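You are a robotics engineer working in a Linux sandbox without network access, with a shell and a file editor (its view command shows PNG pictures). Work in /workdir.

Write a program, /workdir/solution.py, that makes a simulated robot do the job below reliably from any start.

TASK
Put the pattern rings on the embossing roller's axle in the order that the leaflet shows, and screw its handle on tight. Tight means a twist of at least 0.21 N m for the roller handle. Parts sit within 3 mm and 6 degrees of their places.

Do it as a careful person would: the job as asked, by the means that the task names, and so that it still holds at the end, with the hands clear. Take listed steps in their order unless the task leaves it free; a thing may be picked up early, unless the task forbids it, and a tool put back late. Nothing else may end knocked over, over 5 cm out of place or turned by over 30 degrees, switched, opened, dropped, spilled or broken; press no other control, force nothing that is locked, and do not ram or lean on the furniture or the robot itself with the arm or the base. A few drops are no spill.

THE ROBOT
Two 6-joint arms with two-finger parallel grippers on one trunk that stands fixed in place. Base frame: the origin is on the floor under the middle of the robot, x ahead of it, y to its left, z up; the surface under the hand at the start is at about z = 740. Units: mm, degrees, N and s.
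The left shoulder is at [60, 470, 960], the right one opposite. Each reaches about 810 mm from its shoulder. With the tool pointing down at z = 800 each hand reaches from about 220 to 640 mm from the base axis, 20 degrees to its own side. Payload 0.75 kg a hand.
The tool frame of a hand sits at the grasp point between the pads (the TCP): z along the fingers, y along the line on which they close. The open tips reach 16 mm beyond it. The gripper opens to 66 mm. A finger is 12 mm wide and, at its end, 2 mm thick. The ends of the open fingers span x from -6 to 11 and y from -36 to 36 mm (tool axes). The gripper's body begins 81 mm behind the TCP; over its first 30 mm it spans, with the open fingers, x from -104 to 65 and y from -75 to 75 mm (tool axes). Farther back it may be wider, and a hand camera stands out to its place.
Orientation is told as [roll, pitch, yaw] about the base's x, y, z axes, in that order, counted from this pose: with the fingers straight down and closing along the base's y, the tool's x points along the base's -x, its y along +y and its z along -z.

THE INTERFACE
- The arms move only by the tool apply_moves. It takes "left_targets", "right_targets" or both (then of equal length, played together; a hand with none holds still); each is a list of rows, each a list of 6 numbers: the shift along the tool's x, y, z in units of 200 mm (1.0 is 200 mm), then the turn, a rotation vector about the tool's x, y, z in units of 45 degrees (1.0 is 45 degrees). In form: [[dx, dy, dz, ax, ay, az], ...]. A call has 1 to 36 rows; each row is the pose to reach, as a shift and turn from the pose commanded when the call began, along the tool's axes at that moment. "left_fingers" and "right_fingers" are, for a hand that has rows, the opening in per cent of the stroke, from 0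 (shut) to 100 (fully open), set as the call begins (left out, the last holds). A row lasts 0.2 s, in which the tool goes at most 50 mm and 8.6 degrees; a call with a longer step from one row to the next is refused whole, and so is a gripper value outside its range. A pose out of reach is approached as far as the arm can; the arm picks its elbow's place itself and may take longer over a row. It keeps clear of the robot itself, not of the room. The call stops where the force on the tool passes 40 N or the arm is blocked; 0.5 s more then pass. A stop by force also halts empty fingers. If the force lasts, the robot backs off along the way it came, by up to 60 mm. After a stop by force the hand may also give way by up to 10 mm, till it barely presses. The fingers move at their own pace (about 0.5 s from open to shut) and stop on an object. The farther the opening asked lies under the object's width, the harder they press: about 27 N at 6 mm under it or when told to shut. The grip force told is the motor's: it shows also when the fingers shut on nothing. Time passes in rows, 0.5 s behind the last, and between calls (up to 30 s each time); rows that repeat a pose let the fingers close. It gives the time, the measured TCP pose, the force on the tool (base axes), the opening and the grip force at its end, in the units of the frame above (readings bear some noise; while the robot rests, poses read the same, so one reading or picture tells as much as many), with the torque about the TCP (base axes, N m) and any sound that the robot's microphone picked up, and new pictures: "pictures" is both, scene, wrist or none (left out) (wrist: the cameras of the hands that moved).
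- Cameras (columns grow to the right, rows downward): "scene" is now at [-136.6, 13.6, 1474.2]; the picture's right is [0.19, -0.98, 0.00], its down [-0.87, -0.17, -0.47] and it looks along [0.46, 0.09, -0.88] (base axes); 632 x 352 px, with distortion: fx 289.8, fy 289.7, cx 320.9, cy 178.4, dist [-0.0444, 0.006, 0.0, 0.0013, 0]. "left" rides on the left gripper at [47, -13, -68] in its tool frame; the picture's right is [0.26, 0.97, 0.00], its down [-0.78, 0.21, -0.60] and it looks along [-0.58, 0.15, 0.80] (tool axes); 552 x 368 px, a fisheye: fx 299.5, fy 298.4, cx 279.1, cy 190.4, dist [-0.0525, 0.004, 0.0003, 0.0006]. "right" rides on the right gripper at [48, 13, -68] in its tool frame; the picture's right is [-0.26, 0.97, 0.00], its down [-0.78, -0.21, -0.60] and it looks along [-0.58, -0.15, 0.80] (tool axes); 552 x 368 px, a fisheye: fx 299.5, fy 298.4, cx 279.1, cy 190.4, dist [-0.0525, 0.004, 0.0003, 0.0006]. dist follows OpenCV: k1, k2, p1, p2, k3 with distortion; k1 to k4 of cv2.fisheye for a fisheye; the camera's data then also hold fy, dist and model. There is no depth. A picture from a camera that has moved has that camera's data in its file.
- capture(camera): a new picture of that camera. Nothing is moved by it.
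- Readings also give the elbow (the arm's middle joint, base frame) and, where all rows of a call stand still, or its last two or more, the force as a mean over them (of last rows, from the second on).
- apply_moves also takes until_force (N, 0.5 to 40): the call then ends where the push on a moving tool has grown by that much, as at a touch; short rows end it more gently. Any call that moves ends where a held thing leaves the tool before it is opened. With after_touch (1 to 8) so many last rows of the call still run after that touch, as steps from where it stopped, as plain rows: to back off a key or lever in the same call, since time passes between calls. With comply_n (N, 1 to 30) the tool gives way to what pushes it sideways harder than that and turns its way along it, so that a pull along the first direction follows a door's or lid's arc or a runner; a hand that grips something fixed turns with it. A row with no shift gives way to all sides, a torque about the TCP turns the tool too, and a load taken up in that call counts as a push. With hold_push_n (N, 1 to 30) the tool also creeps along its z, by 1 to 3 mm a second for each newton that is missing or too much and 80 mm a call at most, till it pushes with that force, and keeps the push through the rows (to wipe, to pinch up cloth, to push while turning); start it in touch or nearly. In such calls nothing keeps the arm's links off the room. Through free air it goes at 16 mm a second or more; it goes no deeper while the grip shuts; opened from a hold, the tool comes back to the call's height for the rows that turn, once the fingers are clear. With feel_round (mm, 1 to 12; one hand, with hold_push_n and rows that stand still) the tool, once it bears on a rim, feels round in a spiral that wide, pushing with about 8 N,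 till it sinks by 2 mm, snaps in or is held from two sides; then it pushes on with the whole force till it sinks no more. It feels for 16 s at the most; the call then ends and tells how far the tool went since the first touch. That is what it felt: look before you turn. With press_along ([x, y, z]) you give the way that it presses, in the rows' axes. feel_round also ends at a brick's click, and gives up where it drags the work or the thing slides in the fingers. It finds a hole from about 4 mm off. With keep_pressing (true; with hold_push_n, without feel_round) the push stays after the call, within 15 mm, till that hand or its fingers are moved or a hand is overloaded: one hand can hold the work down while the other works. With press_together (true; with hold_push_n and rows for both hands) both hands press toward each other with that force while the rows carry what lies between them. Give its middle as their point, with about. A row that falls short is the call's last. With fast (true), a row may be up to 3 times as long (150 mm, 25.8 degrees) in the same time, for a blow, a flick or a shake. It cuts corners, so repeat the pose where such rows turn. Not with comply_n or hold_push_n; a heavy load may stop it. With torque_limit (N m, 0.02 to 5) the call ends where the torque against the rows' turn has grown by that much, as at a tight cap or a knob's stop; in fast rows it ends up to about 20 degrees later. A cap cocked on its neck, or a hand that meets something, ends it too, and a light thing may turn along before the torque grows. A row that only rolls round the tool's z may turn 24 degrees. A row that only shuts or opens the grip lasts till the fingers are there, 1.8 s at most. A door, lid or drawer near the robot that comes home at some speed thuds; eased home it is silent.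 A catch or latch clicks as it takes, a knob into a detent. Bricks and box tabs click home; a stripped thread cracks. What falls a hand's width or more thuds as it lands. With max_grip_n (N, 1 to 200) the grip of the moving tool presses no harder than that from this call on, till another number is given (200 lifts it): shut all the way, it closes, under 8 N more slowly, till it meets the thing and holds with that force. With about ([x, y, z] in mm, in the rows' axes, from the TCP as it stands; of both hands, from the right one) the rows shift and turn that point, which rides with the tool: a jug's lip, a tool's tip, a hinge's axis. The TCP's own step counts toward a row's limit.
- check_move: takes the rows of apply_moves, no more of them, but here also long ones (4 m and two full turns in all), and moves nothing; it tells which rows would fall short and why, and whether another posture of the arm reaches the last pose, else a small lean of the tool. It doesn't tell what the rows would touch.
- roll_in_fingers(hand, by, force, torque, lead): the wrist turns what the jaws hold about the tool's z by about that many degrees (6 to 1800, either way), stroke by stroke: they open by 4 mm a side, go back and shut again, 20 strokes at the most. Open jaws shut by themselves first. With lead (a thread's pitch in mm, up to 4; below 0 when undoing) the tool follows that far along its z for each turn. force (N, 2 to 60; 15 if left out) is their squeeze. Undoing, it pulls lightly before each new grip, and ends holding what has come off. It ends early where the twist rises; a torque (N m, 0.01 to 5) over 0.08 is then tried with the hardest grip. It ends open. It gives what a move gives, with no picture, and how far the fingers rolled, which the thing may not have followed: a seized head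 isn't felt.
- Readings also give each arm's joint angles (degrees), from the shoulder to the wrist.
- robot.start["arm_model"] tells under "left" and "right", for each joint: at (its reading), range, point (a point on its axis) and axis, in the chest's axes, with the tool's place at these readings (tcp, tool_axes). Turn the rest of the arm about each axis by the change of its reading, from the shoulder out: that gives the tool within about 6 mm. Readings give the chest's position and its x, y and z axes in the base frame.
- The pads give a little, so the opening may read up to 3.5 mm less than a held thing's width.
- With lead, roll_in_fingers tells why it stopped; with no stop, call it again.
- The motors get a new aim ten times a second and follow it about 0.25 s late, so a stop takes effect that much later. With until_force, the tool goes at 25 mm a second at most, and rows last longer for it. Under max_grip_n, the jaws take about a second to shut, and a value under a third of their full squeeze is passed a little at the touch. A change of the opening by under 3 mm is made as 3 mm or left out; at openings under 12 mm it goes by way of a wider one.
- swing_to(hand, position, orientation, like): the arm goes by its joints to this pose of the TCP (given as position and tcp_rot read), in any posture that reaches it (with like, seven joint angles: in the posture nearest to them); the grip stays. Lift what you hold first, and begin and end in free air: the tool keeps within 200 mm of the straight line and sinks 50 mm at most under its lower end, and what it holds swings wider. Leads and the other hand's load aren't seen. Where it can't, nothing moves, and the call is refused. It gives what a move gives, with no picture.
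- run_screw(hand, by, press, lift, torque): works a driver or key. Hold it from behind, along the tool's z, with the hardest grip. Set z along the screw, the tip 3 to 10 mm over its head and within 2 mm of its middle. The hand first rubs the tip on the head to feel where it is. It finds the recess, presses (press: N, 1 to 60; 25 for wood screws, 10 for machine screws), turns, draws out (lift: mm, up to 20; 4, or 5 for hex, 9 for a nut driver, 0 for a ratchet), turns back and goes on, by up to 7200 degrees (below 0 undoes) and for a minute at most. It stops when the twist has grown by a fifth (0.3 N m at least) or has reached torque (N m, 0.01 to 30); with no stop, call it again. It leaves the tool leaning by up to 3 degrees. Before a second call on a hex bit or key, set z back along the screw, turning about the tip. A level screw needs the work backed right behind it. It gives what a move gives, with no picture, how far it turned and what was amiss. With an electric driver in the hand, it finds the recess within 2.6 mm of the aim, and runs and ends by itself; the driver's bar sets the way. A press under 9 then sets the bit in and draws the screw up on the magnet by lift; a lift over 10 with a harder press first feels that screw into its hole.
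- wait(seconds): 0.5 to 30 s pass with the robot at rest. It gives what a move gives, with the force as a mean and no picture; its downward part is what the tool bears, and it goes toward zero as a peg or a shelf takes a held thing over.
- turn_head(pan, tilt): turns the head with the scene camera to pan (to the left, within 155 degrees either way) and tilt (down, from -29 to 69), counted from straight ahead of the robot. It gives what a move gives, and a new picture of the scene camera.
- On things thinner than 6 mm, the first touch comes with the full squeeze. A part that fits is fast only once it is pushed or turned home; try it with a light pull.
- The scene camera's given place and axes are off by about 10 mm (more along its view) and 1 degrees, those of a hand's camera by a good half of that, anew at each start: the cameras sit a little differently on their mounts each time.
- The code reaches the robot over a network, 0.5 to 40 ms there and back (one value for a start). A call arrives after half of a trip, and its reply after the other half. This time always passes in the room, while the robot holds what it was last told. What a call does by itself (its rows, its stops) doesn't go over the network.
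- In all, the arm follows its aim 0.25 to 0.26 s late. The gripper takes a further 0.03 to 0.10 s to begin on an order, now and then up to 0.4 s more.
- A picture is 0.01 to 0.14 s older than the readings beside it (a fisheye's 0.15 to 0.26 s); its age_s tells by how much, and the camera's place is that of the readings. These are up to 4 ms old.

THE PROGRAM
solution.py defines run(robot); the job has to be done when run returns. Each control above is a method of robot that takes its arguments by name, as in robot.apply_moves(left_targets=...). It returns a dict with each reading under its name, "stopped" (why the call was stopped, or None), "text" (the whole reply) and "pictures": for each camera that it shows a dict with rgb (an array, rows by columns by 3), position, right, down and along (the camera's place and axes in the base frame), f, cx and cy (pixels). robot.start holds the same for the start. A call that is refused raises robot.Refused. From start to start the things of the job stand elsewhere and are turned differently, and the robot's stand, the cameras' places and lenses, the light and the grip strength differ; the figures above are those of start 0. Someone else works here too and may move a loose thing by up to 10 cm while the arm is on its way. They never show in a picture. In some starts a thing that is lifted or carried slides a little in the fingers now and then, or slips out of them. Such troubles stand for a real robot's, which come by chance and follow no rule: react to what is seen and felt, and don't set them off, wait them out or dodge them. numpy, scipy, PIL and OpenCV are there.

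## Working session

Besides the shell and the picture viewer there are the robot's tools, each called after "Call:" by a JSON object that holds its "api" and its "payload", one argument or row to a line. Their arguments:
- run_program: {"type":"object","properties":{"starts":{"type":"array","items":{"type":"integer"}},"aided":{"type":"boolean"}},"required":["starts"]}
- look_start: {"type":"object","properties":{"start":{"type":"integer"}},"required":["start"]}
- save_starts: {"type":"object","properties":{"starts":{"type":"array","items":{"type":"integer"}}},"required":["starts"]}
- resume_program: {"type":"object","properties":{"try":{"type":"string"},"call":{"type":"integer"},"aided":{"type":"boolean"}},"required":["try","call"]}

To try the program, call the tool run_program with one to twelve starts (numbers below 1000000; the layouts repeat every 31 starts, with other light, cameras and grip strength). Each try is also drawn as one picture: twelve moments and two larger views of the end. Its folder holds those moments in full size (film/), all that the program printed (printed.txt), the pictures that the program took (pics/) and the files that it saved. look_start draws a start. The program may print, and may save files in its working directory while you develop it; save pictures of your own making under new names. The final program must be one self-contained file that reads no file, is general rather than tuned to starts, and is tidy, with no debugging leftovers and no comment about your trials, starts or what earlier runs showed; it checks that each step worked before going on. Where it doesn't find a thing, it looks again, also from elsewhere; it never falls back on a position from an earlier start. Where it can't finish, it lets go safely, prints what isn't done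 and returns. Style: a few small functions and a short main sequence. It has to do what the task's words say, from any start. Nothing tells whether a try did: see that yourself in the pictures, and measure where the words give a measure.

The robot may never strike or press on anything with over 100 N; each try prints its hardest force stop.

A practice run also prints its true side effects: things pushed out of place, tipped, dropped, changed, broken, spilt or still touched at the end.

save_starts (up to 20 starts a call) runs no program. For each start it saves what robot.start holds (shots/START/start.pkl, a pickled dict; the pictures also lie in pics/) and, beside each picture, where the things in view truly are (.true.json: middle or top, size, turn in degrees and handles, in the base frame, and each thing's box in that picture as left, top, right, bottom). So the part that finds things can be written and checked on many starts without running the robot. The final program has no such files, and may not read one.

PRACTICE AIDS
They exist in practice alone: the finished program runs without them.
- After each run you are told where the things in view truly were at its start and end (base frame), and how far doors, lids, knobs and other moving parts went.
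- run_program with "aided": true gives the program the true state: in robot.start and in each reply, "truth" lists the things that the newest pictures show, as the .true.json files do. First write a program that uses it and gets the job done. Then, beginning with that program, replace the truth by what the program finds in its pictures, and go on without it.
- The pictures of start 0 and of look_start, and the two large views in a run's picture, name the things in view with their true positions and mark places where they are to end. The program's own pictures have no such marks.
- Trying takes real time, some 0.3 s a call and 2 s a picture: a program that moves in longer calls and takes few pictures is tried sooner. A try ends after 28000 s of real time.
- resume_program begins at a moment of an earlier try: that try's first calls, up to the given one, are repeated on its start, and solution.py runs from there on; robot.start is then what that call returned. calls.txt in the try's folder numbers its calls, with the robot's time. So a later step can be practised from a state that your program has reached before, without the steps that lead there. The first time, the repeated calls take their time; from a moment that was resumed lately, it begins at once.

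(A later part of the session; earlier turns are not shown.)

```bash
cd /workdir && ls && wc -l src/*.py && cat src/a_geom.py src/b_arm.py
```

```text
an1.py
an2.py
an3.py
an4.py
an5.py
an6.py
an7.py
an8.py
build.sh
data.py
dv.py
e1.py
e10.py
e11.py
e12.py
e13.py
e14.py
e15.py
e16.py
e17.py
e18.py
e2.py
e3.py
e4.py
e5.py
e6.py
e7.py
e8.py
e9.py
ed.py
fe.py
fe2.py
fe3.py
kin.py
lg.py
lib0.py
ln.py
mkstate.py
pics
plot.py
runs
shots
show.py
sol.py
solution.py
spy.py
src
st.py
start0
t1.py
t10.py
t11.py
t12.py
t13.py
t14.py
t15.py
t16.py
t17.py
t18.py
t19.py
t2.py
t20.py
t21.py
t22.py
t23.py
t3.py
t4.py
t5.py
t6.py
t7.py
t8.py
t9.py
v
vis0.py
vis1.py
vn.py
   75 src/a_geom.py
  166 src/b_arm.py
  150 src/c_vision.py
  165 src/d_find.py
  101 src/e_world.py
  157 src/f_bench.py
  168 src/g_rings.py
  106 src/h_handle.py
   31 src/y_main.py
 1119 total
"""Stack the pattern rings on the embossing roller's axle and screw its handle on tight.

Lengths are in mm and angles in degrees. A pose is a point and a matrix whose columns are its axes.
"""
from collections import namedtuple
from itertools import chain, product

import cv2
import numpy as np
from scipy.optimize import least_squares
from scipy.spatial.transform import Rotation

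TABLE = 740.0
# Radius and height of the rings, and the leaflet's order from the collar up.
RINGS = {"grey": (28.0, 9.0), "black": (18.0, 10.0), "yellow": (24.3, 9.0),
         "pink": (24.0, 15.0), "blue": (24.2, 10.0), "green": (23.8, 22.0)}
ORDER = ["grey", "black", "yellow", "pink", "blue", "green", "blue", "pink", "yellow", "black", "grey"]
# Heights of the standing axle's collar and tip.
COLLAR, TIP = TABLE + 62, TABLE + 202
# How far the middle of the handle's square grip is from the mouth of its thread, and its height on the table.
MOUTH, LYING = 35.8, TABLE + 13.5

X, Y, UP = np.eye(3)
DOWNWARD = np.diag([-1.0, 1.0, -1.0])


class Trouble(Exception):
    """A step that did not work."""


def norm(v):
    return np.linalg.norm(v, axis=-1)


def unit(v):
    return v / (norm(v)[..., None] + 1e-12)


def dot(a, b):
    return np.sum(a * b, axis=-1)


def flip(axes):
    return np.swapaxes(axes, -1, -2)


def spin(vector):
    return Rotation.from_rotvec(vector, degrees=True).as_matrix()


def spin_of(axes):
    return Rotation.from_matrix(axes).as_rotvec(degrees=True)


def euler(order, *angles):
    angles = np.stack(np.broadcast_arrays(*angles), -1)
    matrices = Rotation.from_euler(order, angles.reshape(-1, len(order)), degrees=True).as_matrix()
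    return matrices.reshape(*angles.shape[:-1], 3, 3)


def bearing(v):
    return np.degrees(np.arctan2(v[..., 1], v[..., 0]))


def level(heading):
    return euler("Z", heading) @ X


def leaning(heading, lean, roll=0.0):
    """Tool axes with the fingers leaning from straight down toward the heading."""
    return euler("ZYX", heading, -lean, roll) @ DOWNWARD


def at_height(point, z):
    return np.array([point[0], point[1], z])
# ---------------------------------------------------------------- the arms

class Arm:
    """One arm, moved in true coordinates: its calibration and its joints' friction are allowed for."""

    UPPER, FORE, HAND = np.array([60.0, 0.0, 300.0]), 300.0, 199.7
    FLANGE = np.array([[0.0, 0.0, 1.0], [0.0, 1.0, 0.0], [-1.0, 0.0, 0.0]])
    # Likely size of the errors: base shift and tilt, joint zeros, camera shift and turn.
    SPREAD = np.array([8, 8, 3, 0.5, 0.5, 1.2, 0.8, 0.8, 2.5, 2.5, 2.5, 5, 5, 5, 0.4, 0.4, 0.4])
    # Changes of the joint angles that are too small to ask for.
    FINEST = np.array([0.03, 0.03, 0.04, 0.12, 0.1, 0.15])

    def __init__(self, robot, side):
        self.robot, self.side, self.sign = robot, side, 1 if side == "right" else -1
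        self.shoulder = np.add(robot.start["chest position"], robot.start["arm_model"][side]["point"][1])
        self.errors = np.zeros(len(self.SPREAD))
        self.trim = np.zeros(6)
        self.mount = None
        self.read(robot.start)
        self.command = self.joints.copy()

    def forward(self, joints):
        """The tool's pose as the robot reads it at these joint angles."""
        q = np.moveaxis(joints, -1, 0)
        upper = euler("ZY", self.sign * q[0], q[1])
        fore = euler("ZY", self.sign * q[0], q[1] + q[2] - 90)
        hand = fore @ euler("XYX", self.sign * q[3], q[4], self.sign * q[5])
        return self.shoulder + upper @ self.UPPER + fore @ X * self.FORE + hand @ X * self.HAND, hand @ self.FLANGE

    def inverse(self, point, axes, straightest=1.0):
        """Joint angles for a pose as the robot reads it; where that is too far, the arm stops short."""
        wrist = point - self.HAND * axes[..., 2] - self.shoulder
        upper, crook = norm(self.UPPER), np.arctan2(self.UPPER[0], self.UPPER[2])
        cosine = (dot(wrist, wrist) - upper ** 2 - self.FORE ** 2) / (2 * upper * self.FORE)
        bend, lift = np.arccos(np.clip(cosine, -1, straightest)), np.arctan2(norm(wrist[..., :2]), wrist[..., 2])
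        q2, q3 = np.degrees([lift - np.arctan2(np.sin(bend), upper / self.FORE + np.cos(bend)) - crook, bend + crook])
        hand = flip(euler("ZY", bearing(wrist), q2 + q3 - 90)) @ axes @ self.FLANGE.T
        q4 = np.degrees(np.arctan2(self.bent * hand[..., 1, 0], -self.bent * hand[..., 2, 0]))
        rest = euler("X", -q4) @ hand
        q5, q6 = np.degrees(np.arctan2([-rest[..., 2, 0], -rest[..., 1, 2]], [rest[..., 0, 0], rest[..., 1, 1]]))
        return np.stack([self.sign * bearing(wrist), q2, q3, self.sign * q4, q5, self.sign * q6], -1)

    def tool(self, joints=None, errors=None):
        """The tool's true pose."""
        errors = self.errors if errors is None else errors
        point, axes = self.forward((self.joints if joints is None else joints) + errors[5:11])
        tilt, foot = spin([*errors[3:5], 0]), at_height(self.shoulder, TABLE)
        return (point - foot) @ tilt.T + foot + errors[:3], tilt @ axes

    def camera(self, joints=None, errors=None):
        """The hand camera's true pose."""
        errors = self.errors if errors is None else errors
        point, axes = self.tool(joints, errors)
        return point + axes @ (self.mount[0] + errors[11:14]), axes @ self.mount[1] @ spin(errors[14:])

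    def solve(self, point, axes):
        """The joint readings at which the tool truly has this pose."""
        tilt, foot = spin([*self.errors[3:5], 0]), at_height(self.shoulder, TABLE)
        return self.inverse((point - foot - self.errors[:3]) @ tilt + foot, tilt.T @ axes, 0.965) - self.errors[5:11]

    def reaches(self, paths):
        """Whether the joints stay in range along paths of readings; all but the first two poses may be too far."""
        paths = paths + self.errors[5:11]
        return (np.all(abs(paths) < (170, 68.5, 165, 140, 110, 166), (0, -1)) & np.all(paths[:2, ..., 2] > 29, 0)
                & np.all(abs(paths[..., 4]) > 13, 0) & np.all(abs(np.diff(paths, axis=0)) < 90, (0, -1)))

    def read(self, reply):
        self.reply = reply
        self.width = reply[self.side + "_gripper_width"]
        self.told = (np.array(reply[self.side + "_position"], float),
                     euler("xyz", *reply[self.side + "_tcp_rot"]) @ DOWNWARD)
        rough = np.delete(reply[self.side + "_joint angles"], 2)
        self.bent = 1 if rough[4] > 0 else -1
        fine = self.inverse(*self.told)
        self.joints = fine if abs(fine - rough).max() < 1 else rough

    def swing(self, point, axes, bent=1):
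        """Go through free air to a pose with the wrist bent down (1) or up (-1); the command is known afterwards."""
        self.bent = bent
        self.command = self.solve(point, axes)
        self.command += self.lag(self.command, 0)
        point, axes = self.forward(self.command)
        angles = Rotation.from_matrix(axes @ DOWNWARD).as_euler("xyz", degrees=True)
        self.read(self.robot.swing_to(hand=self.side, position=point.tolist(), orientation=angles.tolist(),
                                      like=np.insert(self.command, 2, 0).tolist()))

    def rows(self, commands):
        (p0, a0), (points, axes) = self.forward(self.command), self.forward(np.array(commands))
        return {self.side + "_targets": np.c_[(points - p0) @ a0 / 200, spin_of(a0.T @ axes) / 45].tolist()}

    def meets_body(self, point, axes):
        """Whether the robot's own body is in the way down to this pose."""
        path = [self.solve(point + rise * UP, axes) for rise in (240, -4)]
        return "body" in self.robot.check_move(**self.rows(path))["text"]

    def send(self, commands, **options):
        """Play joint commands as rows. Tells why they were stopped, if they were."""
        rows = []
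        for last, q in zip([self.command, *commands], commands):
            (p0, p1), (a0, a1) = self.forward(np.array([last, q]))
            parts = 1 + int(max(norm(p1 - p0) / 46, norm(spin_of(a0.T @ a1)) / 8, abs(q - last).max() / 12))
            rows += list(np.linspace(last, q, parts + 1)[1:])
        for first in range(0, len(rows), 36):
            batch = rows[first:first + 36]
            self.read(self.robot.apply_moves(**self.rows(batch), **options))
            stopped = self.reply["stopped"] or ("out of reach" if "out of reach" in self.reply["text"] else None)
            self.command = self.joints.copy() if stopped else batch[-1]
            if stopped:
                return stopped
        return None

    def lag(self, q, way):
        """How far the command must lead joints that turn this way, against their load and friction."""
        load = 0.0191 * (euler("Y", q[1]) @ self.UPPER)[0] + 3.45 * np.sin(np.radians(q[1] + q[2])) + 0.2
        sag = np.array([0, -0.05 - 0.16 * load, -0.47, 0, -0.1, 0])
        return sag + self.trim + way * np.array([0.12, 0.23 + 0.078 * load, 0.4, 0.1, 0.14, 0.1])

    def follow(self, path, **options):
        """Pass through joint readings, leading each joint by its lag. The miss is made up for in the next move."""
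        self.trim *= 0.85 * np.exp(-norm(self.forward(path[-1])[0] - self.told[0]) / 80)
        at, way, commands = self.joints, np.zeros(6), [self.command]
        for q in path:
            moves = abs(q - at) > self.FINEST
            way, at = np.where(moves, np.sign(q - at), way), np.where(moves, q, at)
            commands.append(np.where(moves, q + self.lag(q, way), commands[-1]))
        stopped = self.send(commands[1:] + commands[-1:], **options)
        if not stopped:
            self.trim += 0.85 * np.clip(at - self.joints, -0.6, 0.6) * abs(way)
        return stopped

    def line(self, point, axes, step):
        """Joint readings along the straight way to a pose, slowing toward its end."""
        p0, a0 = self.tool()
        turn = spin_of(a0.T @ axes)
        count = int(max(norm(point - p0) / step, norm(turn) / 6) * 1.2) + 1
        shares = np.linspace(0, 1, count + 1)[1:]
        shares = np.minimum(1.2 * shares, 1 - 0.4 * (1 - shares))
        return [self.solve(p0 + share * (point - p0), a0 @ spin(share * turn)) for share in shares]

    def move(self, point, axes=None, step=35, within=None, tries=8, **options):
        """Go straight to a pose, and on request correct until the tool is within so many mm of it."""
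        axes = self.tool()[1] if axes is None else axes
        change = self.solve(point, axes) - self.joints
        if abs(change[5]) > 120:
            self.move((point + self.tool()[0]) / 2, self.tool(self.joints + change / 2)[1])
        for _ in range(tries):
            stopped = self.follow(self.line(point, axes, step), **options)
            if stopped:
                raise Trouble(f"the {self.side} hand was stopped: {stopped}")
            now = self.tool()
            if within is None or max(norm(now[0] - point), norm(spin_of(now[1].T @ axes))) < within:
                return

    def fingers(self, opening):
        return {self.side + "_fingers": float(np.clip(opening / 0.66, 0, 100))}

    def grip(self, opening):
        self.send([self.command], **self.fingers(opening))

    def look(self):
        self.send([self.command], pictures="wrist")
        picture = self.reply["pictures"][self.side]
        if self.mount is None:
            place, axes = given_pose(picture)
            self.mount = (place - self.told[0]) @ self.told[1], self.told[1].T @ axes
        return View(picture, *self.camera(), self)
```

```bash
cd /workdir && cat src/f_bench.py src/g_rings.py
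```

```text
# ---------------------------------------------------------------- the table, and the way round what is on it

# Poses from which the right hand looks over the table (point; heading, lean, roll); the left hand mirrors them.
SURVEY = [((260, -350, 1030), (130, -15, -30)), ((220, -90, 1030), (80, -10, -15)),
          ((260, -30, 1030), (-55, -10, 5)), ((340, 10, 1040), (-20, 25, 10)),
          ((460, -200, 1030), (-5, -25, 20)), ((400, -320, 1060), (70, 25, 20))]
PARKED, HIGH = np.array([300, -400, 1050]), TIP + 58
# The upper front edge of the robot's own stand, and a corner of the block that holds the axle, from its foot.
STAND, HOLDER = np.array([180, 0, 830]), np.array([31, 31, 44])
ROD = flanks(6, -125, -10, 10)
# The leaflet's sloping front, from the middle of its foot.
SHEET = np.array([[0, -210, 0], [0, 210, 0], [134, 210, 265], [134, -210, 265]], float)
LEAFLET = shape(*(edge(start, end, -X, UP, 30) for start, end in zip(SHEET, np.roll(SHEET, 1, 0))))


def park(arm):
    travel(arm, PARKED * (1, arm.sign, 1), leaning(16 * arm.sign, 0), **arm.fingers(66))


def travel(arm, point, axes, **options):
    """Go to a pose by way of the air above the axle."""
    here = arm.tool()[0]
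    if norm((point - here)[:2]) > 15 or norm(spin_of(arm.tool()[1].T @ axes)) > 10:
        if here[2] < HIGH - 15:
            arm.move(at_height(here, HIGH))
        if point[2] < HIGH - 15:
            arm.move(at_height(point, HIGH), axes, **options)
    arm.move(point, axes, **options)


def balls_of(arm, joints, gap):
    """Centres and radii of balls that cover the hand and the forearm."""
    finger = [(0, 14, 1.5), (8, 14, 1.5), (-2, 5, 3.5), (7, 5, 3.5), (-3, -7, 6), (7, -7, 6), (0, -28, 12), (0, -58, 18)]
    balls = [(x, side * (gap / 2 + radius), z, radius) for side in (-1, 1) for x, z, radius in finger]
    balls += [(x, y, -98, 20) for x in (-17, 17) for y in (-57, -28, 0, 28, 57)]
    balls += [(50, 13 * arm.sign, -80, 18), (-84, 0, -122, 26), (-50, 0, -130, 26)]
    balls = np.array(balls + [(0, 0, z, 42) for z in (-130, -165, -200)])
    point, axes = arm.tool(joints)
    centres = point[..., None, :] + balls[:, :3] @ flip(axes)
    elbow = arm.shoulder + euler("ZY", arm.sign * joints[..., 0], joints[..., 1]) @ arm.UPPER
    forearm = np.linspace(centres[..., -1, :], elbow, 8, axis=-2)
    return np.concatenate([centres, forearm], -2), np.r_[balls[:, 3], np.full(8, 38)]


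class Bench:
    """What is known of the table: the loose parts, the axle with its stack of rings, and the leaflet."""

    def __init__(self, robot):
        self.robot, self.arms = robot, [Arm(robot, "left"), Arm(robot, "right")]
        self.parts, self.stack, self.axle, self.leaflet = [], [], None, None
        self.tips, self.held, self.mounted = {}, None, False

    @property
    def stacked(self):
        return COLLAR + sum(RINGS[kind][1] for kind in self.stack)

    @property
    def nearest(self):
        return min(self.arms, key=lambda arm: norm(arm.shoulder - self.axle))

    def use(self, arm):
        for other in self.arms:
            if other is not arm and norm(other.tool()[0] - PARKED * (1, other.sign, 1)) > 30:
                park(other)
        return arm

    def look_round(self, attempt):
        """Views of the whole table from both hands, turned a little differently at each attempt."""
        views, turn = [], (0, 20, -20)[attempt % 3]
        for arm in self.arms:
            for point, (heading, lean, roll) in SURVEY:
                axes = leaning((heading + turn) * arm.sign, lean, roll * arm.sign)
                travel(self.use(arm), np.multiply(point, (1, arm.sign, 1)), axes, **arm.fingers(66))
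                views.append(arm.look())
        return views

    def survey(self, attempt):
        """Calibrate the arms and find everything."""
        for arm in self.arms:
            park(arm)
            arm.swing(*arm.tool())
        picture = self.robot.turn_head(pan=(0, 10, -10)[attempt % 3], tilt=52)["pictures"]["scene"]
        views = self.look_round(attempt)
        self.parts = calibrate(self.arms, View(picture, *given_pose(picture)), views)
        self.note_handle(views)
        self.axle = best_place(views, ROD, grid(np.array([480, 0, TIP]), (200, 300, 0), 2.5))
        if self.axle is None:
            raise Trouble("the axle does not show")
        self.leaflet = best_place(views, LEAFLET, grid(at_height(self.axle, TABLE) + 170 * X, (100, 150, 0), 2.5))
        if self.leaflet is None:
            raise Trouble("the leaflet does not show")

    def note_handle(self, views):
        handle = handle_in(views, FIELD)
        if handle:
            self.parts.append(Thing("handle", handle.point, handle.axes))

    def search(self, attempt):
        """Find the loose parts anew."""
        views = self.look_round(attempt)
        self.parts = list(gather(finds_in(views), ORDER[len(self.stack):]))
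        self.note_handle(views)
        self.mounted = purple(views, self.axle[None] + 28 * UP)[0] > 0.06

    def axle_views(self, arm):
        for turn in (35, -35, 0):
            heading = bearing(self.axle - arm.shoulder) + turn
            travel(self.use(arm), at_height(self.axle - 35 * level(heading), HIGH - 12), leaning(heading, 35))
            yield arm.look()

    def tip(self, arm):
        """The axle's tip as this arm sees it from several sides."""
        if arm not in self.tips:
            tip = axle_in(list(self.axle_views(arm)), self.axle, bare_axle(self.stacked))
            if tip is None:
                raise Trouble("the axle's tip does not show")
            self.tips[arm] = tip
        return self.tips[arm]

    def posts(self, but):
        """Upright cylinders (x, y, radius, top) round everything but one part."""
        radius = 28 if self.stack else 17
        posts = [(*self.axle[:2], radius, self.stacked), (*self.axle[:2], 7, TIP)]
        posts += [(*(self.axle + 40 * side * Y)[:2], 14, TABLE + 8) for side in (-1, 1)]
        for part in self.parts:
            if part is not but and part.kind == "handle":
                posts += [(*(part.point + z * part.axes[:, 2])[:2], 18, TABLE + 28) for z in (-24, -9, 6)]
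            elif part is not but:
                posts.append((*part.point[:2], RINGS[part.kind][0], part.point[2]))
        return np.array(posts)

    def gaps(self, points, but):
        """How far points are from the nearest thing."""
        x, y, z = np.moveaxis(points - self.leaflet, -1, 0)
        gaps = [np.max([0.45 * z - 0.89 * x, abs(y) - 210, 0.22 * z + 0.98 * (x - 193)], 0),
                norm((points - STAND)[..., ::2].clip(0)),
                norm((abs(points - at_height(self.axle, TABLE)) - HOLDER).clip(0))]
        for x, y, radius, top in self.posts(but):
            gaps.append(np.hypot((norm(points[..., :2] - (x, y)) - radius).clip(0), (points[..., 2] - top).clip(0)))
        return np.min(gaps, 0)

    def room(self, arm, points, axes, gap, but):
        """How much room the hand has at each pose and on its way up from there; none where it is out of reach."""
        paths = arm.solve(points + np.outer((0, 45, 110, 190, 240), UP)[:, None], axes)
        rooms, reached = np.zeros(len(points)), arm.reaches(paths)
        if reached.any():
            centres, radii = balls_of(arm, paths[:4, reached], gap)
            table = np.where(radii > 15, centres[..., 2] - TABLE, np.inf)
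            rooms[reached] = np.min(np.minimum(self.gaps(centres, but), table) - radii, (0, 2))
        return rooms

    def free_spots(self, but):
        """The places on the table, in front of the axle and near both arms, that are farthest from other things."""
        spots = grid(at_height(self.axle - 120 * X, TABLE) * (1, 0, 1), (80, 240, 0), 10)
        stretch = np.array([norm((spots - arm.shoulder)[:, :2]) - (540 if arm is self.nearest else 620) for arm in self.arms])
        scores = np.minimum(self.gaps(spots, but), 75) - 0.5 * stretch.clip(0).sum(0)
        return peaks(spots, scores + 0.05 * np.minimum(norm(spots - self.axle), 300), 30, 40, 5)
# ---------------------------------------------------------------- picking up and setting down

# The corner of the fingers that is lowest when the hand leans.
NAIL = np.array([8.6, 0, 15.6])
# A way to hold a part: the tool's pose at the table, the part's width and the fingers' opening,
# whether the part can go to the axle as it is held, and how awkward all that is.
Grip = namedtuple("Grip", "part arm point axes width gap direct cost")


def holds(grip):
    return -5 < grip.arm.width - grip.width < 3


def check_hold(grip):
    if not holds(grip):
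        raise Trouble(f"the {grip.part.kind} part is not in the fingers")


def threading_way(bench, arm, lean):
    """A heading at which the hand can slide a ring down the axle and back away from it, or None."""
    for turn in (0, 15, -15, 30, -30, 45, -45):
        heading = bearing(bench.axle - arm.shoulder) + turn * arm.sign
        over = bench.axle - leaning(heading, lean) @ NAIL
        path = over + np.outer((40, 0, -60, -120, -112), UP) - np.outer((0, 0, 0, 0, 45), level(heading))
        if arm.reaches(path, leaning(heading, lean)):
            return heading
    return None


def ring_grips(bench, ring):
    radius, height = RINGS[ring.kind]
    gap = min(2 * radius + 12, 66)
    for arm, lean in product(bench.arms, (0, 10, 20, 30, 35, 40, 45)):
        direct = lean >= 30 and threading_way(bench, arm, lean) is not None
        for turn in range(-120, 121, 15):
            axes = leaning(bearing(ring.point - arm.shoulder) + turn, lean)
            point = at_height(ring.point, TABLE + height / 5) - axes @ NAIL
            cost = abs(turn) / 40 + abs(lean - 35) / 10 + norm(ring.point - bench.axle) / 200 + 6 * (not direct)
            cost -= bench.room(arm, point, axes, gap, ring)
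            yield Grip(ring, arm, point, axes, 2 * radius, gap, direct, cost)


def easiest(grips):
    for grip in sorted(grips, key=lambda grip: grip.cost):
        if grip.cost < 20 and not grip.arm.meets_body(grip.point, grip.axes):
            return grip
    raise Trouble("the hand has no way to the part's place")


def find_again(bench, part, view):
    """Where a part lies now. One that does not show is struck from the list."""
    if part.kind == "handle":
        handle = handle_in([view], grid(at_height(part.point, LYING), (130, 130, 0), 3.5))
        poses = [handle[:2]] if handle else []
    else:
        top = ring_near(view, part.kind, part.point, 12)
        tops = [top] if top is not None else [top for kind, top in rings_in(view) if kind == part.kind]
        tops = [view.ray_to(top, part.point[2]) for top in tops]
        poses = [(top, part.axes) for top in tops if bench.gaps(top[None], part)[0] > 10]
    if not poses:
        bench.parts.remove(part)
        raise Trouble(f"the {part.kind} part is not where it was")
    return poses[0]


def pick_up(bench, grip):
    """Look at the part from above, take it and lift it a little."""
    arm, part, (point, axes) = bench.use(grip.arm), grip.part, (grip.part.point, grip.part.axes)
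    travel(arm, grip.point + 45 * UP, grip.axes, **arm.fingers(grip.gap))
    part.point, part.axes = find_again(bench, part, arm.look())
    turn = spin_of(part.axes @ axes.T) * UP
    if norm(part.point - point) > 6 or norm(turn) > 6:
        raise Trouble(f"the {part.kind} part has moved")
    point, axes = at_height(part.point + spin(turn) @ (grip.point - point), grip.point[2]), spin(turn) @ grip.axes
    arm.move(point + (part.point[2] - TABLE + 8) * UP, axes, within=2)
    lower(arm, point, axes, 1.5)
    arm.grip(0)
    bench.held = grip = grip._replace(point=arm.tool()[0], axes=arm.tool()[1])
    check_hold(grip)
    arm.move(grip.point + 45 * UP)
    return grip


def lower(arm, point, axes, within=2.5):
    """Go down a short way where something may be in the way."""
    arm.move(point, axes, step=8, within=within, tries=3)
    if arm.tool()[0][2] > point[2] + 3:
        raise Trouble("the hand met something on its way down")


def set_down(bench, grip):
    """Put the held part on a free spot from which it can go to the axle."""
    arm, part, ways = grip.arm, grip.part, []
    for spot, turn in product(bench.free_spots(part), (0, -30, 30, -60, 60)):
        spot = at_height(spot, part.point[2])
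        swing = euler("Z", bearing(spot - arm.shoulder) + turn + 90 - bearing(grip.axes[:, 1]))
        point, axes = spot + swing @ (grip.point - part.point), swing @ grip.axes
        backward = dot(swing @ part.axes[:, 2], unit(bench.nearest.shoulder - spot)) > 0.8
        cost = 0.1 * len(ways) + 4 * backward - bench.room(arm, point, axes, grip.gap, part)
        moved = Thing(part.kind, spot, swing @ part.axes)
        ways.append(grip._replace(part=moved, point=point, axes=axes, cost=cost))
    there = easiest(ways)
    travel(arm, there.point + 20 * UP, there.axes)
    arm.move(there.point + 0.5 * UP, step=8, within=2, tries=2)
    arm.grip(grip.gap)
    part.point, part.axes, bench.held = there.part.point, there.part.axes, None
    arm.move(there.point + 45 * UP)


def fetch(bench, kind, grips):
    """Take a part so that it can go to the axle, after moving it to a better place if need be."""
    if not any(part.kind == kind for part in bench.parts):
        raise Trouble(f"no {kind} part shows on the table")
    for _ in range(3):
        grip = easiest(grip for part in bench.parts if part.kind == kind for grip in grips(bench, part))
        if grip.direct:
            bench.tip(grip.arm)
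            return pick_up(bench, grip)
        set_down(bench, pick_up(bench, grip))
    raise Trouble(f"the {kind} part cannot be brought to the axle")


# ---------------------------------------------------------------- the rings

def thread(bench, grip):
    """Slide the held ring down the axle and let go of it just over the stack."""
    arm, kind, tip = grip.arm, grip.part.kind, bench.tip(grip.arm)
    heading, height = threading_way(bench, arm, round(np.degrees(np.arccos(-grip.axes[2, 2])))), RINGS[kind][1]
    axes = euler("Z", heading + 90 - bearing(grip.axes[:, 1])) @ grip.axes
    top = (grip.part.point - grip.point) @ grip.axes
    travel(arm, tip + (height + 36) * UP - axes @ top, axes)
    view, (point, axes) = arm.look(), arm.tool()
    check_hold(grip)
    ring = ring_at(view, kind, point + axes @ top, euler("Z", heading), (10, 2, 8))
    if ring is None:
        raise Trouble(f"the {kind} ring sits badly in the fingers")
    top = (ring.point - point) @ axes
    axes = spin(np.degrees(np.cross(ring.axes[:, 2], UP))) @ axes
    seen = axle_in([view], tip, bare_axle(bench.stacked))
    over = (tip if seen is None else seen) + height * UP - axes @ top
    arm.move(over + 5 * UP, axes, within=1)
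    deepest = min(TIP - bench.stacked - 1.5, 120)
    for depth in [d for d in (8, 20, 40, 60, 80, 100) if d < deepest - 4] + [deepest]:
        lower(arm, over - depth * UP, axes)
    arm.grip(min(grip.gap + 4, 66))
    bench.held = None
    bench.parts.remove(grip.part)
    arm.move(over - (deepest - 8) * UP - 45 * level(heading), axes)


def on_stack(bench, arm, kind, views):
    """Whether one of the views shows a ring of this colour lying flat on the stack."""
    top = at_height(bench.tip(arm), bench.stacked + RINGS[kind][1])
    for view in views:
        ring = ring_at(view, kind, top, np.eye(3), (0.5, 0.5, 25))
        if ring and abs(ring.point[2] - top[2]) < 3.5 and ring_colour(view, ring.point, RINGS[kind][0]) == kind:
            return True
    return False


def add_ring(bench, attempt):
    kind, arm = ORDER[len(bench.stack)], bench.nearest
    if not (attempt and on_stack(bench, arm, kind, bench.axle_views(arm))):
        grip = fetch(bench, kind, ring_grips)
        thread(bench, grip)
        if not on_stack(bench, grip.arm, kind, chain([grip.arm.look()], bench.axle_views(grip.arm))):
            raise Trouble(f"the {kind} ring does not lie on the stack")
    bench.stack.append(kind)
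```

```bash
cd /workdir && cat src/h_handle.py src/y_main.py spy.py e10.py e11.py e18.py mkstate.py build.sh
```

```text
# ---------------------------------------------------------------- the handle

# The arms cannot reach over the axle from above, so a level hand turns the handle, a quarter turn at a time.
STROKE, TIGHT = 45, 0.3
# The mouth of the handle's thread and the way to its other end, in the tool's frame.
Hold = namedtuple("Hold", "mouth along")
MIDDLE = Hold(np.array([MOUTH, 0, 2]), -X)


def handle_grips(bench, handle):
    """Grips across the handle's square and from end to end; only one from straight above is of use at the axle."""
    along = handle.axes[:, 2]
    for arm, turn, lean in product(bench.arms, (0, 90, 180, 270), (0, 15, 30, 45)):
        width, gap, shift = (MOUTH + 18, 66, 9) if turn % 180 else (26, 44, 0)
        axes, direct = leaning(bearing(along) + turn, lean), turn == lean == 0
        point = at_height(handle.point - shift * along, TABLE + 2.5) - axes @ (NAIL - (15 if direct else 4) * X)
        direct = direct and norm(bench.axle - arm.shoulder) < 690
        cost = 8 * (not direct) + width / 25 + lean / 30 - bench.room(arm, point, axes, gap, handle)
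        yield Grip(handle, arm, point, axes, width, gap, direct, cost)


def upright(arm, hold, tip, turn, height):
    """The tool's pose that stands the handle over the axle's tip, with its mouth at this height above it."""
    axes = leaning(bearing(tip - arm.shoulder) + turn, 90)
    axes = spin(np.degrees(np.cross(axes @ hold.along, UP))) @ axes
    return tip + height * UP - axes @ hold.mouth, axes


def turn_hand(bench, arm, lean):
    """Swing the hand from pointing down (lean 0) to level (90) or back, in the air in front of the axle."""
    heading = bearing(bench.axle - arm.shoulder)
    down, flat = ((at_height(bench.axle - back * level(heading), HIGH + 40), leaning(heading, angle))
                  for back, angle in ((150, 0), (90, 90)))
    travel(arm, *(down if lean else flat))
    arm.swing(*(flat if lean else down), bent=-1 if lean else 1)


def hold_in(view, arm, point, axes):
    """How the handle sits in the hand, given its likely pose in the tool's frame."""
    here, tool = arm.tool()
    handle = handle_at(view, here + tool @ point, tool @ axes)
    if handle is None:
        raise Trouble("the handle does not show between the fingers")
    return Hold((handle.point - MOUTH * handle.axes[:, 2] - here) @ tool, handle.axes[:, 2] @ tool)


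def height_of(arm, hold):
    """How far the handle's mouth is above the axle's tip."""
    point, axes = arm.tool()
    return (point + axes @ hold.mouth)[2] - TIP


def put_on(bench, grip):
    """Bring the handle over the axle's tip and dab it down, a little aside each time, till the tip slips in."""
    arm, tip = grip.arm, bench.tip(grip.arm)
    likely = (grip.part.point - grip.point) @ grip.axes, grip.axes.T @ grip.part.axes
    turn_hand(bench, arm, 90)
    hold, views = hold_in(arm.look(), arm, *likely), []
    arm.move(*upright(arm, hold, tip, 0, 25))
    for turn in (STROKE, -STROKE, 0):
        arm.move(*upright(arm, hold, tip, turn, 7), within=2.5, tries=3)
        views.append(arm.look())
    seen, hold = axle_in(views, tip, flanks(3.7, -6, -1.5, 10)), hold_in(views[-1], arm, *likely)
    tip, across = tip if seen is None else seen, euler("Z", bearing(tip - arm.shoulder))
    for aside in sorted(grid(np.zeros(3), (5, 3, 0), 1.5), key=lambda aside: norm(aside * (1, 1.7, 0)))[:17]:
        arm.move(*upright(arm, hold, tip + across @ aside, 0, 3.5), within=0.8, tries=5)
        arm.move(*upright(arm, hold, tip + across @ aside, 0, -9), step=3)
        check_hold(grip)
        if height_of(arm, hold) < -4:
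            bench.held, bench.mounted, bench.tips[arm] = None, True, tip
            bench.parts.remove(grip.part)
            arm.move(*upright(arm, hold, tip, -STROKE, -11))
            return
        arm.move(arm.tool()[0] + 4 * UP)
    raise Trouble("the handle does not go over the axle's tip")


def screw_down(bench, arm):
    """Turn the handle clockwise, pressing lightly, till the twist is well over what is asked."""
    tip = bench.tips.get(arm, bench.axle)
    for _ in range(32):
        arm.grip(56)
        arm.move(*upright(arm, MIDDLE, tip, STROKE, -9), within=2, tries=3)
        arm.grip(0)
        if not 21 < arm.width < 38:
            raise Trouble("the handle is not between the fingers")
        stopped = arm.follow(arm.line(*upright(arm, MIDDLE, tip, -STROKE, -12), 5), torque_limit=TIGHT)
        if stopped:
            arm.grip(56)
            if "torque" not in stopped or not seated(arm.look(), at_height(tip, bench.stacked)):
                raise Trouble(f"the handle is not yet down on the rings: {stopped}")
            return
    raise Trouble("the handle turns without getting tight")


def add_handle(bench, attempt):
    if bench.mounted:
        arm = bench.use(bench.nearest)
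        turn_hand(bench, arm, 90)
        arm.move(*upright(arm, MIDDLE, bench.axle, 0, 50))
        arm.move(*upright(arm, MIDDLE, bench.axle, 0, -9))
    else:
        grip = fetch(bench, "handle", handle_grips)
        arm = grip.arm
        put_on(bench, grip)
    screw_down(bench, arm)
# ---------------------------------------------------------------- the job

def clear_hands(bench):
    """Put down what is held and bring both hands back to their resting poses."""
    for arm in bench.arms:
        grip = bench.held if bench.held and bench.held.arm is arm and holds(bench.held) else None
        if grip is None:
            arm.grip(66)
        arm.move(at_height(arm.tool()[0], HIGH + 40))
        if arm.bent < 0:
            turn_hand(bench, arm, 0)
        if grip:
            set_down(bench, grip)
    bench.held = None
    for arm in bench.arms:
        park(arm)
        arm.swing(*arm.tool())


def persist(bench, step):
    """Try a step until it works. After a mishap, the hands are cleared and the table is looked over again."""
    for attempt in range(8):
        try:
            if attempt:
                clear_hands(bench)
                if step is not Bench.survey:
                    bench.search(attempt)
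            return step(bench, attempt)
        except (Trouble, bench.robot.Refused) as trouble:
            print(f"Trying again: {trouble}")
    raise Trouble("too many attempts failed")
import pickle, time, traceback
np.set_printoptions(precision=2, suppress=True, linewidth=200, legacy='1.25')
LOG = []
NOTES = []
class Spy:
    def __init__(s, robot):
        s.robot, s.start, s.Refused = robot, robot.start, robot.Refused
        LOG.append(robot.start)
    def __getattr__(s, name):
        def call(**kw):
            r = getattr(s.robot, name)(**kw)
            r = dict(r); r['call'] = (name, kw); LOG.append(r)
            return r
        return call
def dump():
    pickle.dump(LOG, open('log.pkl', 'wb')); pickle.dump(NOTES, open('notes.pkl', 'wb'))
def spied(f):
    def run(robot):
        try: f(Spy(robot))
        except Exception: print(traceback.format_exc()[-900:])
        dump()
    return run
LINES = []; NOTES.append(('lines', LINES))
def traced(name, show):
    f = globals()[name]
    def g(*a, **k):
        n = len(LOG); r = f(*a, **k)
        s = show(r, *a, **k)
        if s: LINES.append(f'[{n}-{len(LOG)}] {name} {s}')
        return r
    globals()[name] = g
def keep(view, name, items):
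    NOTES.append((name, [i for i, r in enumerate(LOG) if any(p is view.picture for p in (r.get('pictures') or {}).values())][0], view.arm.side, view.place, view.axes, [(tuple(f), p, a) for f, p, a in items]))
def s_ring(r, view, kind, top, axes, half):
    if r: keep(view, 'ring', [(ring_shape(kind), r.point, r.axes)])
    return (kind, r and ((r.point - top) @ axes, r.axes[:2, 2] * 57, round(r.quality, 2), ring_colour(view, r.point, RINGS[kind][0])))
traced('ring_at', s_ring)
def s_axle(r, views, near, form):
    for v in views: keep(v, 'axle', [(form, near if r is None else r, np.eye(3))])
    return (len(views), None if r is None else (r - near)[:2])
traced('axle_in', s_axle)
traced('pick_up', lambda r, b, g: (g.part.kind, g.arm.side, g.direct, round(g.cost, 1), 'lean', round(np.degrees(np.arccos(-g.axes[2, 2]))), 'shift', (r.point - g.point)[:2], 'w', g.arm.width))
traced('set_down', lambda r, b, g: (g.part.kind, g.part.point))
traced('on_stack', lambda r, *a: str(r))
def state(b):
    NOTES.append(('state', len(LOG) - 1, dict(errors=[a.errors for a in b.arms], mounts=[a.mount for a in b.arms], command=[a.command for a in b.arms], parts=[(p.kind, p.point, p.axes) for p in b.parts], axle=b.axle, leaflet=b.leaflet, tips={a.side: t for a, t in b.tips.items()}, stack=list(b.stack))))
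_print = print
def print(*a):
    LINES.append(f'[{len(LOG)}] ' + ' '.join(map(str, a))); _print(f'[{len(LOG)}]', *a)
def s_handle(r, view, point, axes):
    if r: keep(view, 'handle', [(FERRULE, r.point, r.axes)])
    return r and ((r.point - point) @ axes, spin_of(axes.T @ r.axes), round(r.quality, 2))
traced('handle_at', s_handle)
def s_height(r, arm, hold):
    p, a = arm.tool(); t = [t for t in arm.reply.get('truth', []) if t['name'] == 'roller handle']
    return (((p + a @ hold.mouth - BENCH[0].tips[arm]) @ euler('Z', bearing(p - arm.shoulder))).round(1), t and t[0]['centre'])
traced('height_of', s_height)
BENCH = []
def s_seated(r, view, seat):
    places = grid(seat + MOUTH * UP, (2.5, 2.5, 8), 0.8)
    near = places[view.scores(NECK, places, step=0.6).argmax()]
    m = view.fit(NECK, near, np.eye(3), (1, 1, 3, 0.3, 0.3, 0.01), (4, 3, 2, 2)); keep(view, 'handle', [(NECK, m.point, m.axes)])
    return (r, m.point - seat - MOUTH * UP, round(m.quality, 2))
traced('seated', s_seated)
@spied
def run(robot):
    b = Bench(robot); BENCH.append(b); persist(b, Bench.survey); state(b)
    print(len(b.parts), b.axle, b.leaflet - b.axle)
    for _ in ORDER: persist(b, add_ring)
    state(b)
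    persist(b, add_handle); clear_hands(b); print('done')
def near(arm, p):
    t = min([t for t in arm.reply['truth'] if 'ring' in t['name'] or 'handle' in t['name']], key=lambda t: norm(t['centre'] - p)); return t['centre'], t['tilt']
@spied
def run(robot):
    b = restore(robot); BENCH.append(b)
    P = lambda x, y: min(b.parts, key=lambda p: norm(p.point[:2] - (x, y)))
    for (x, y), side, lean, roll, way in (((591, 224), 0, 45, 90, (0, 60)), ((433, 95), 0, 45, 0, (0, 60)), ((365, -300), 1, 50, 150, (50, 0)), ((545, -208), 1, 40, -90, (0, -60))):
        part, arm = P(x, y), b.use(b.arms[side]); h = bearing(part.point - arm.shoulder)
        axes = leaning(h, lean) @ euler('Z', roll); top = part.point + (13 * UP if part.kind == 'handle' else -14 * level(h))
        corner = min([np.array([x, y, 15.6]) for x in (-1.3, 8.6) for y in (-2, 2)], key=lambda c: (axes @ c)[2])
        point = top - axes @ corner
        travel(arm, point + 45 * UP, axes, **arm.fingers(0)); arm.look(); before = near(arm, part.point)
        arm.move(point + 5 * UP, axes, within=2); arm.move(point - 8 * UP, axes, step=5); z = (arm.tool()[0] - point, arm.reply[arm.side + '_wrist_force'])
        arm.move(point - 8 * UP + (*way, 0), axes, step=8); z2 = arm.tool()[0] - point
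        arm.move(point + 45 * UP + (*way, 0), axes); arm.look()
        print(part.kind, roll, before, near(arm, part.point + (*way, 0)), way, z, z2)
import pickle,sys,base64,zlib
run=sys.argv[1]; N=[n for n in pickle.load(open(f'runs/{run}/notes.pkl','rb')) if n[0]=='state']; L=pickle.load(open(f'runs/{run}/log.pkl','rb'))
n=N[int(sys.argv[2]) if len(sys.argv)>2 else -1]; print('log index',n[1],list(n[2]))
start={k:v for k,v in L[0].items() if k in('arm_model','chest position')}
open('st.py','w').write(f'''import base64
STATE, START = pickle.loads(base64.b64decode({base64.b64encode(pickle.dumps((n[2],start)))!r}))
def restore(robot):
    robot.start = {{**START, **robot.start}}; LOG[0] = robot.start
    b = Bench(robot)
    for a, e, m, c in zip(b.arms, STATE['errors'], STATE['mounts'], STATE['command']): a.errors, a.mount, a.command = e, m, c
    b.parts = [Thing(*p) for p in STATE['parts']]; b.axle, b.leaflet, b.stack = STATE['axle'], STATE['leaflet'], STATE['stack']
    b.tips = {{a: STATE['tips'][a.side] for a in b.arms if a.side in STATE['tips']}}
    return b
''')
#!/bin/bash
# usage: build.sh [dev file]  -> solution.py
cd /workdir; { for f in src/[a-y]_*.py; do cat $f; echo; echo; done; [ -n "$1" ] && cat "$@"; } | python3 -c "import sys; print(sys.stdin.read().rstrip())" > ${OUT:-solution.py}
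```

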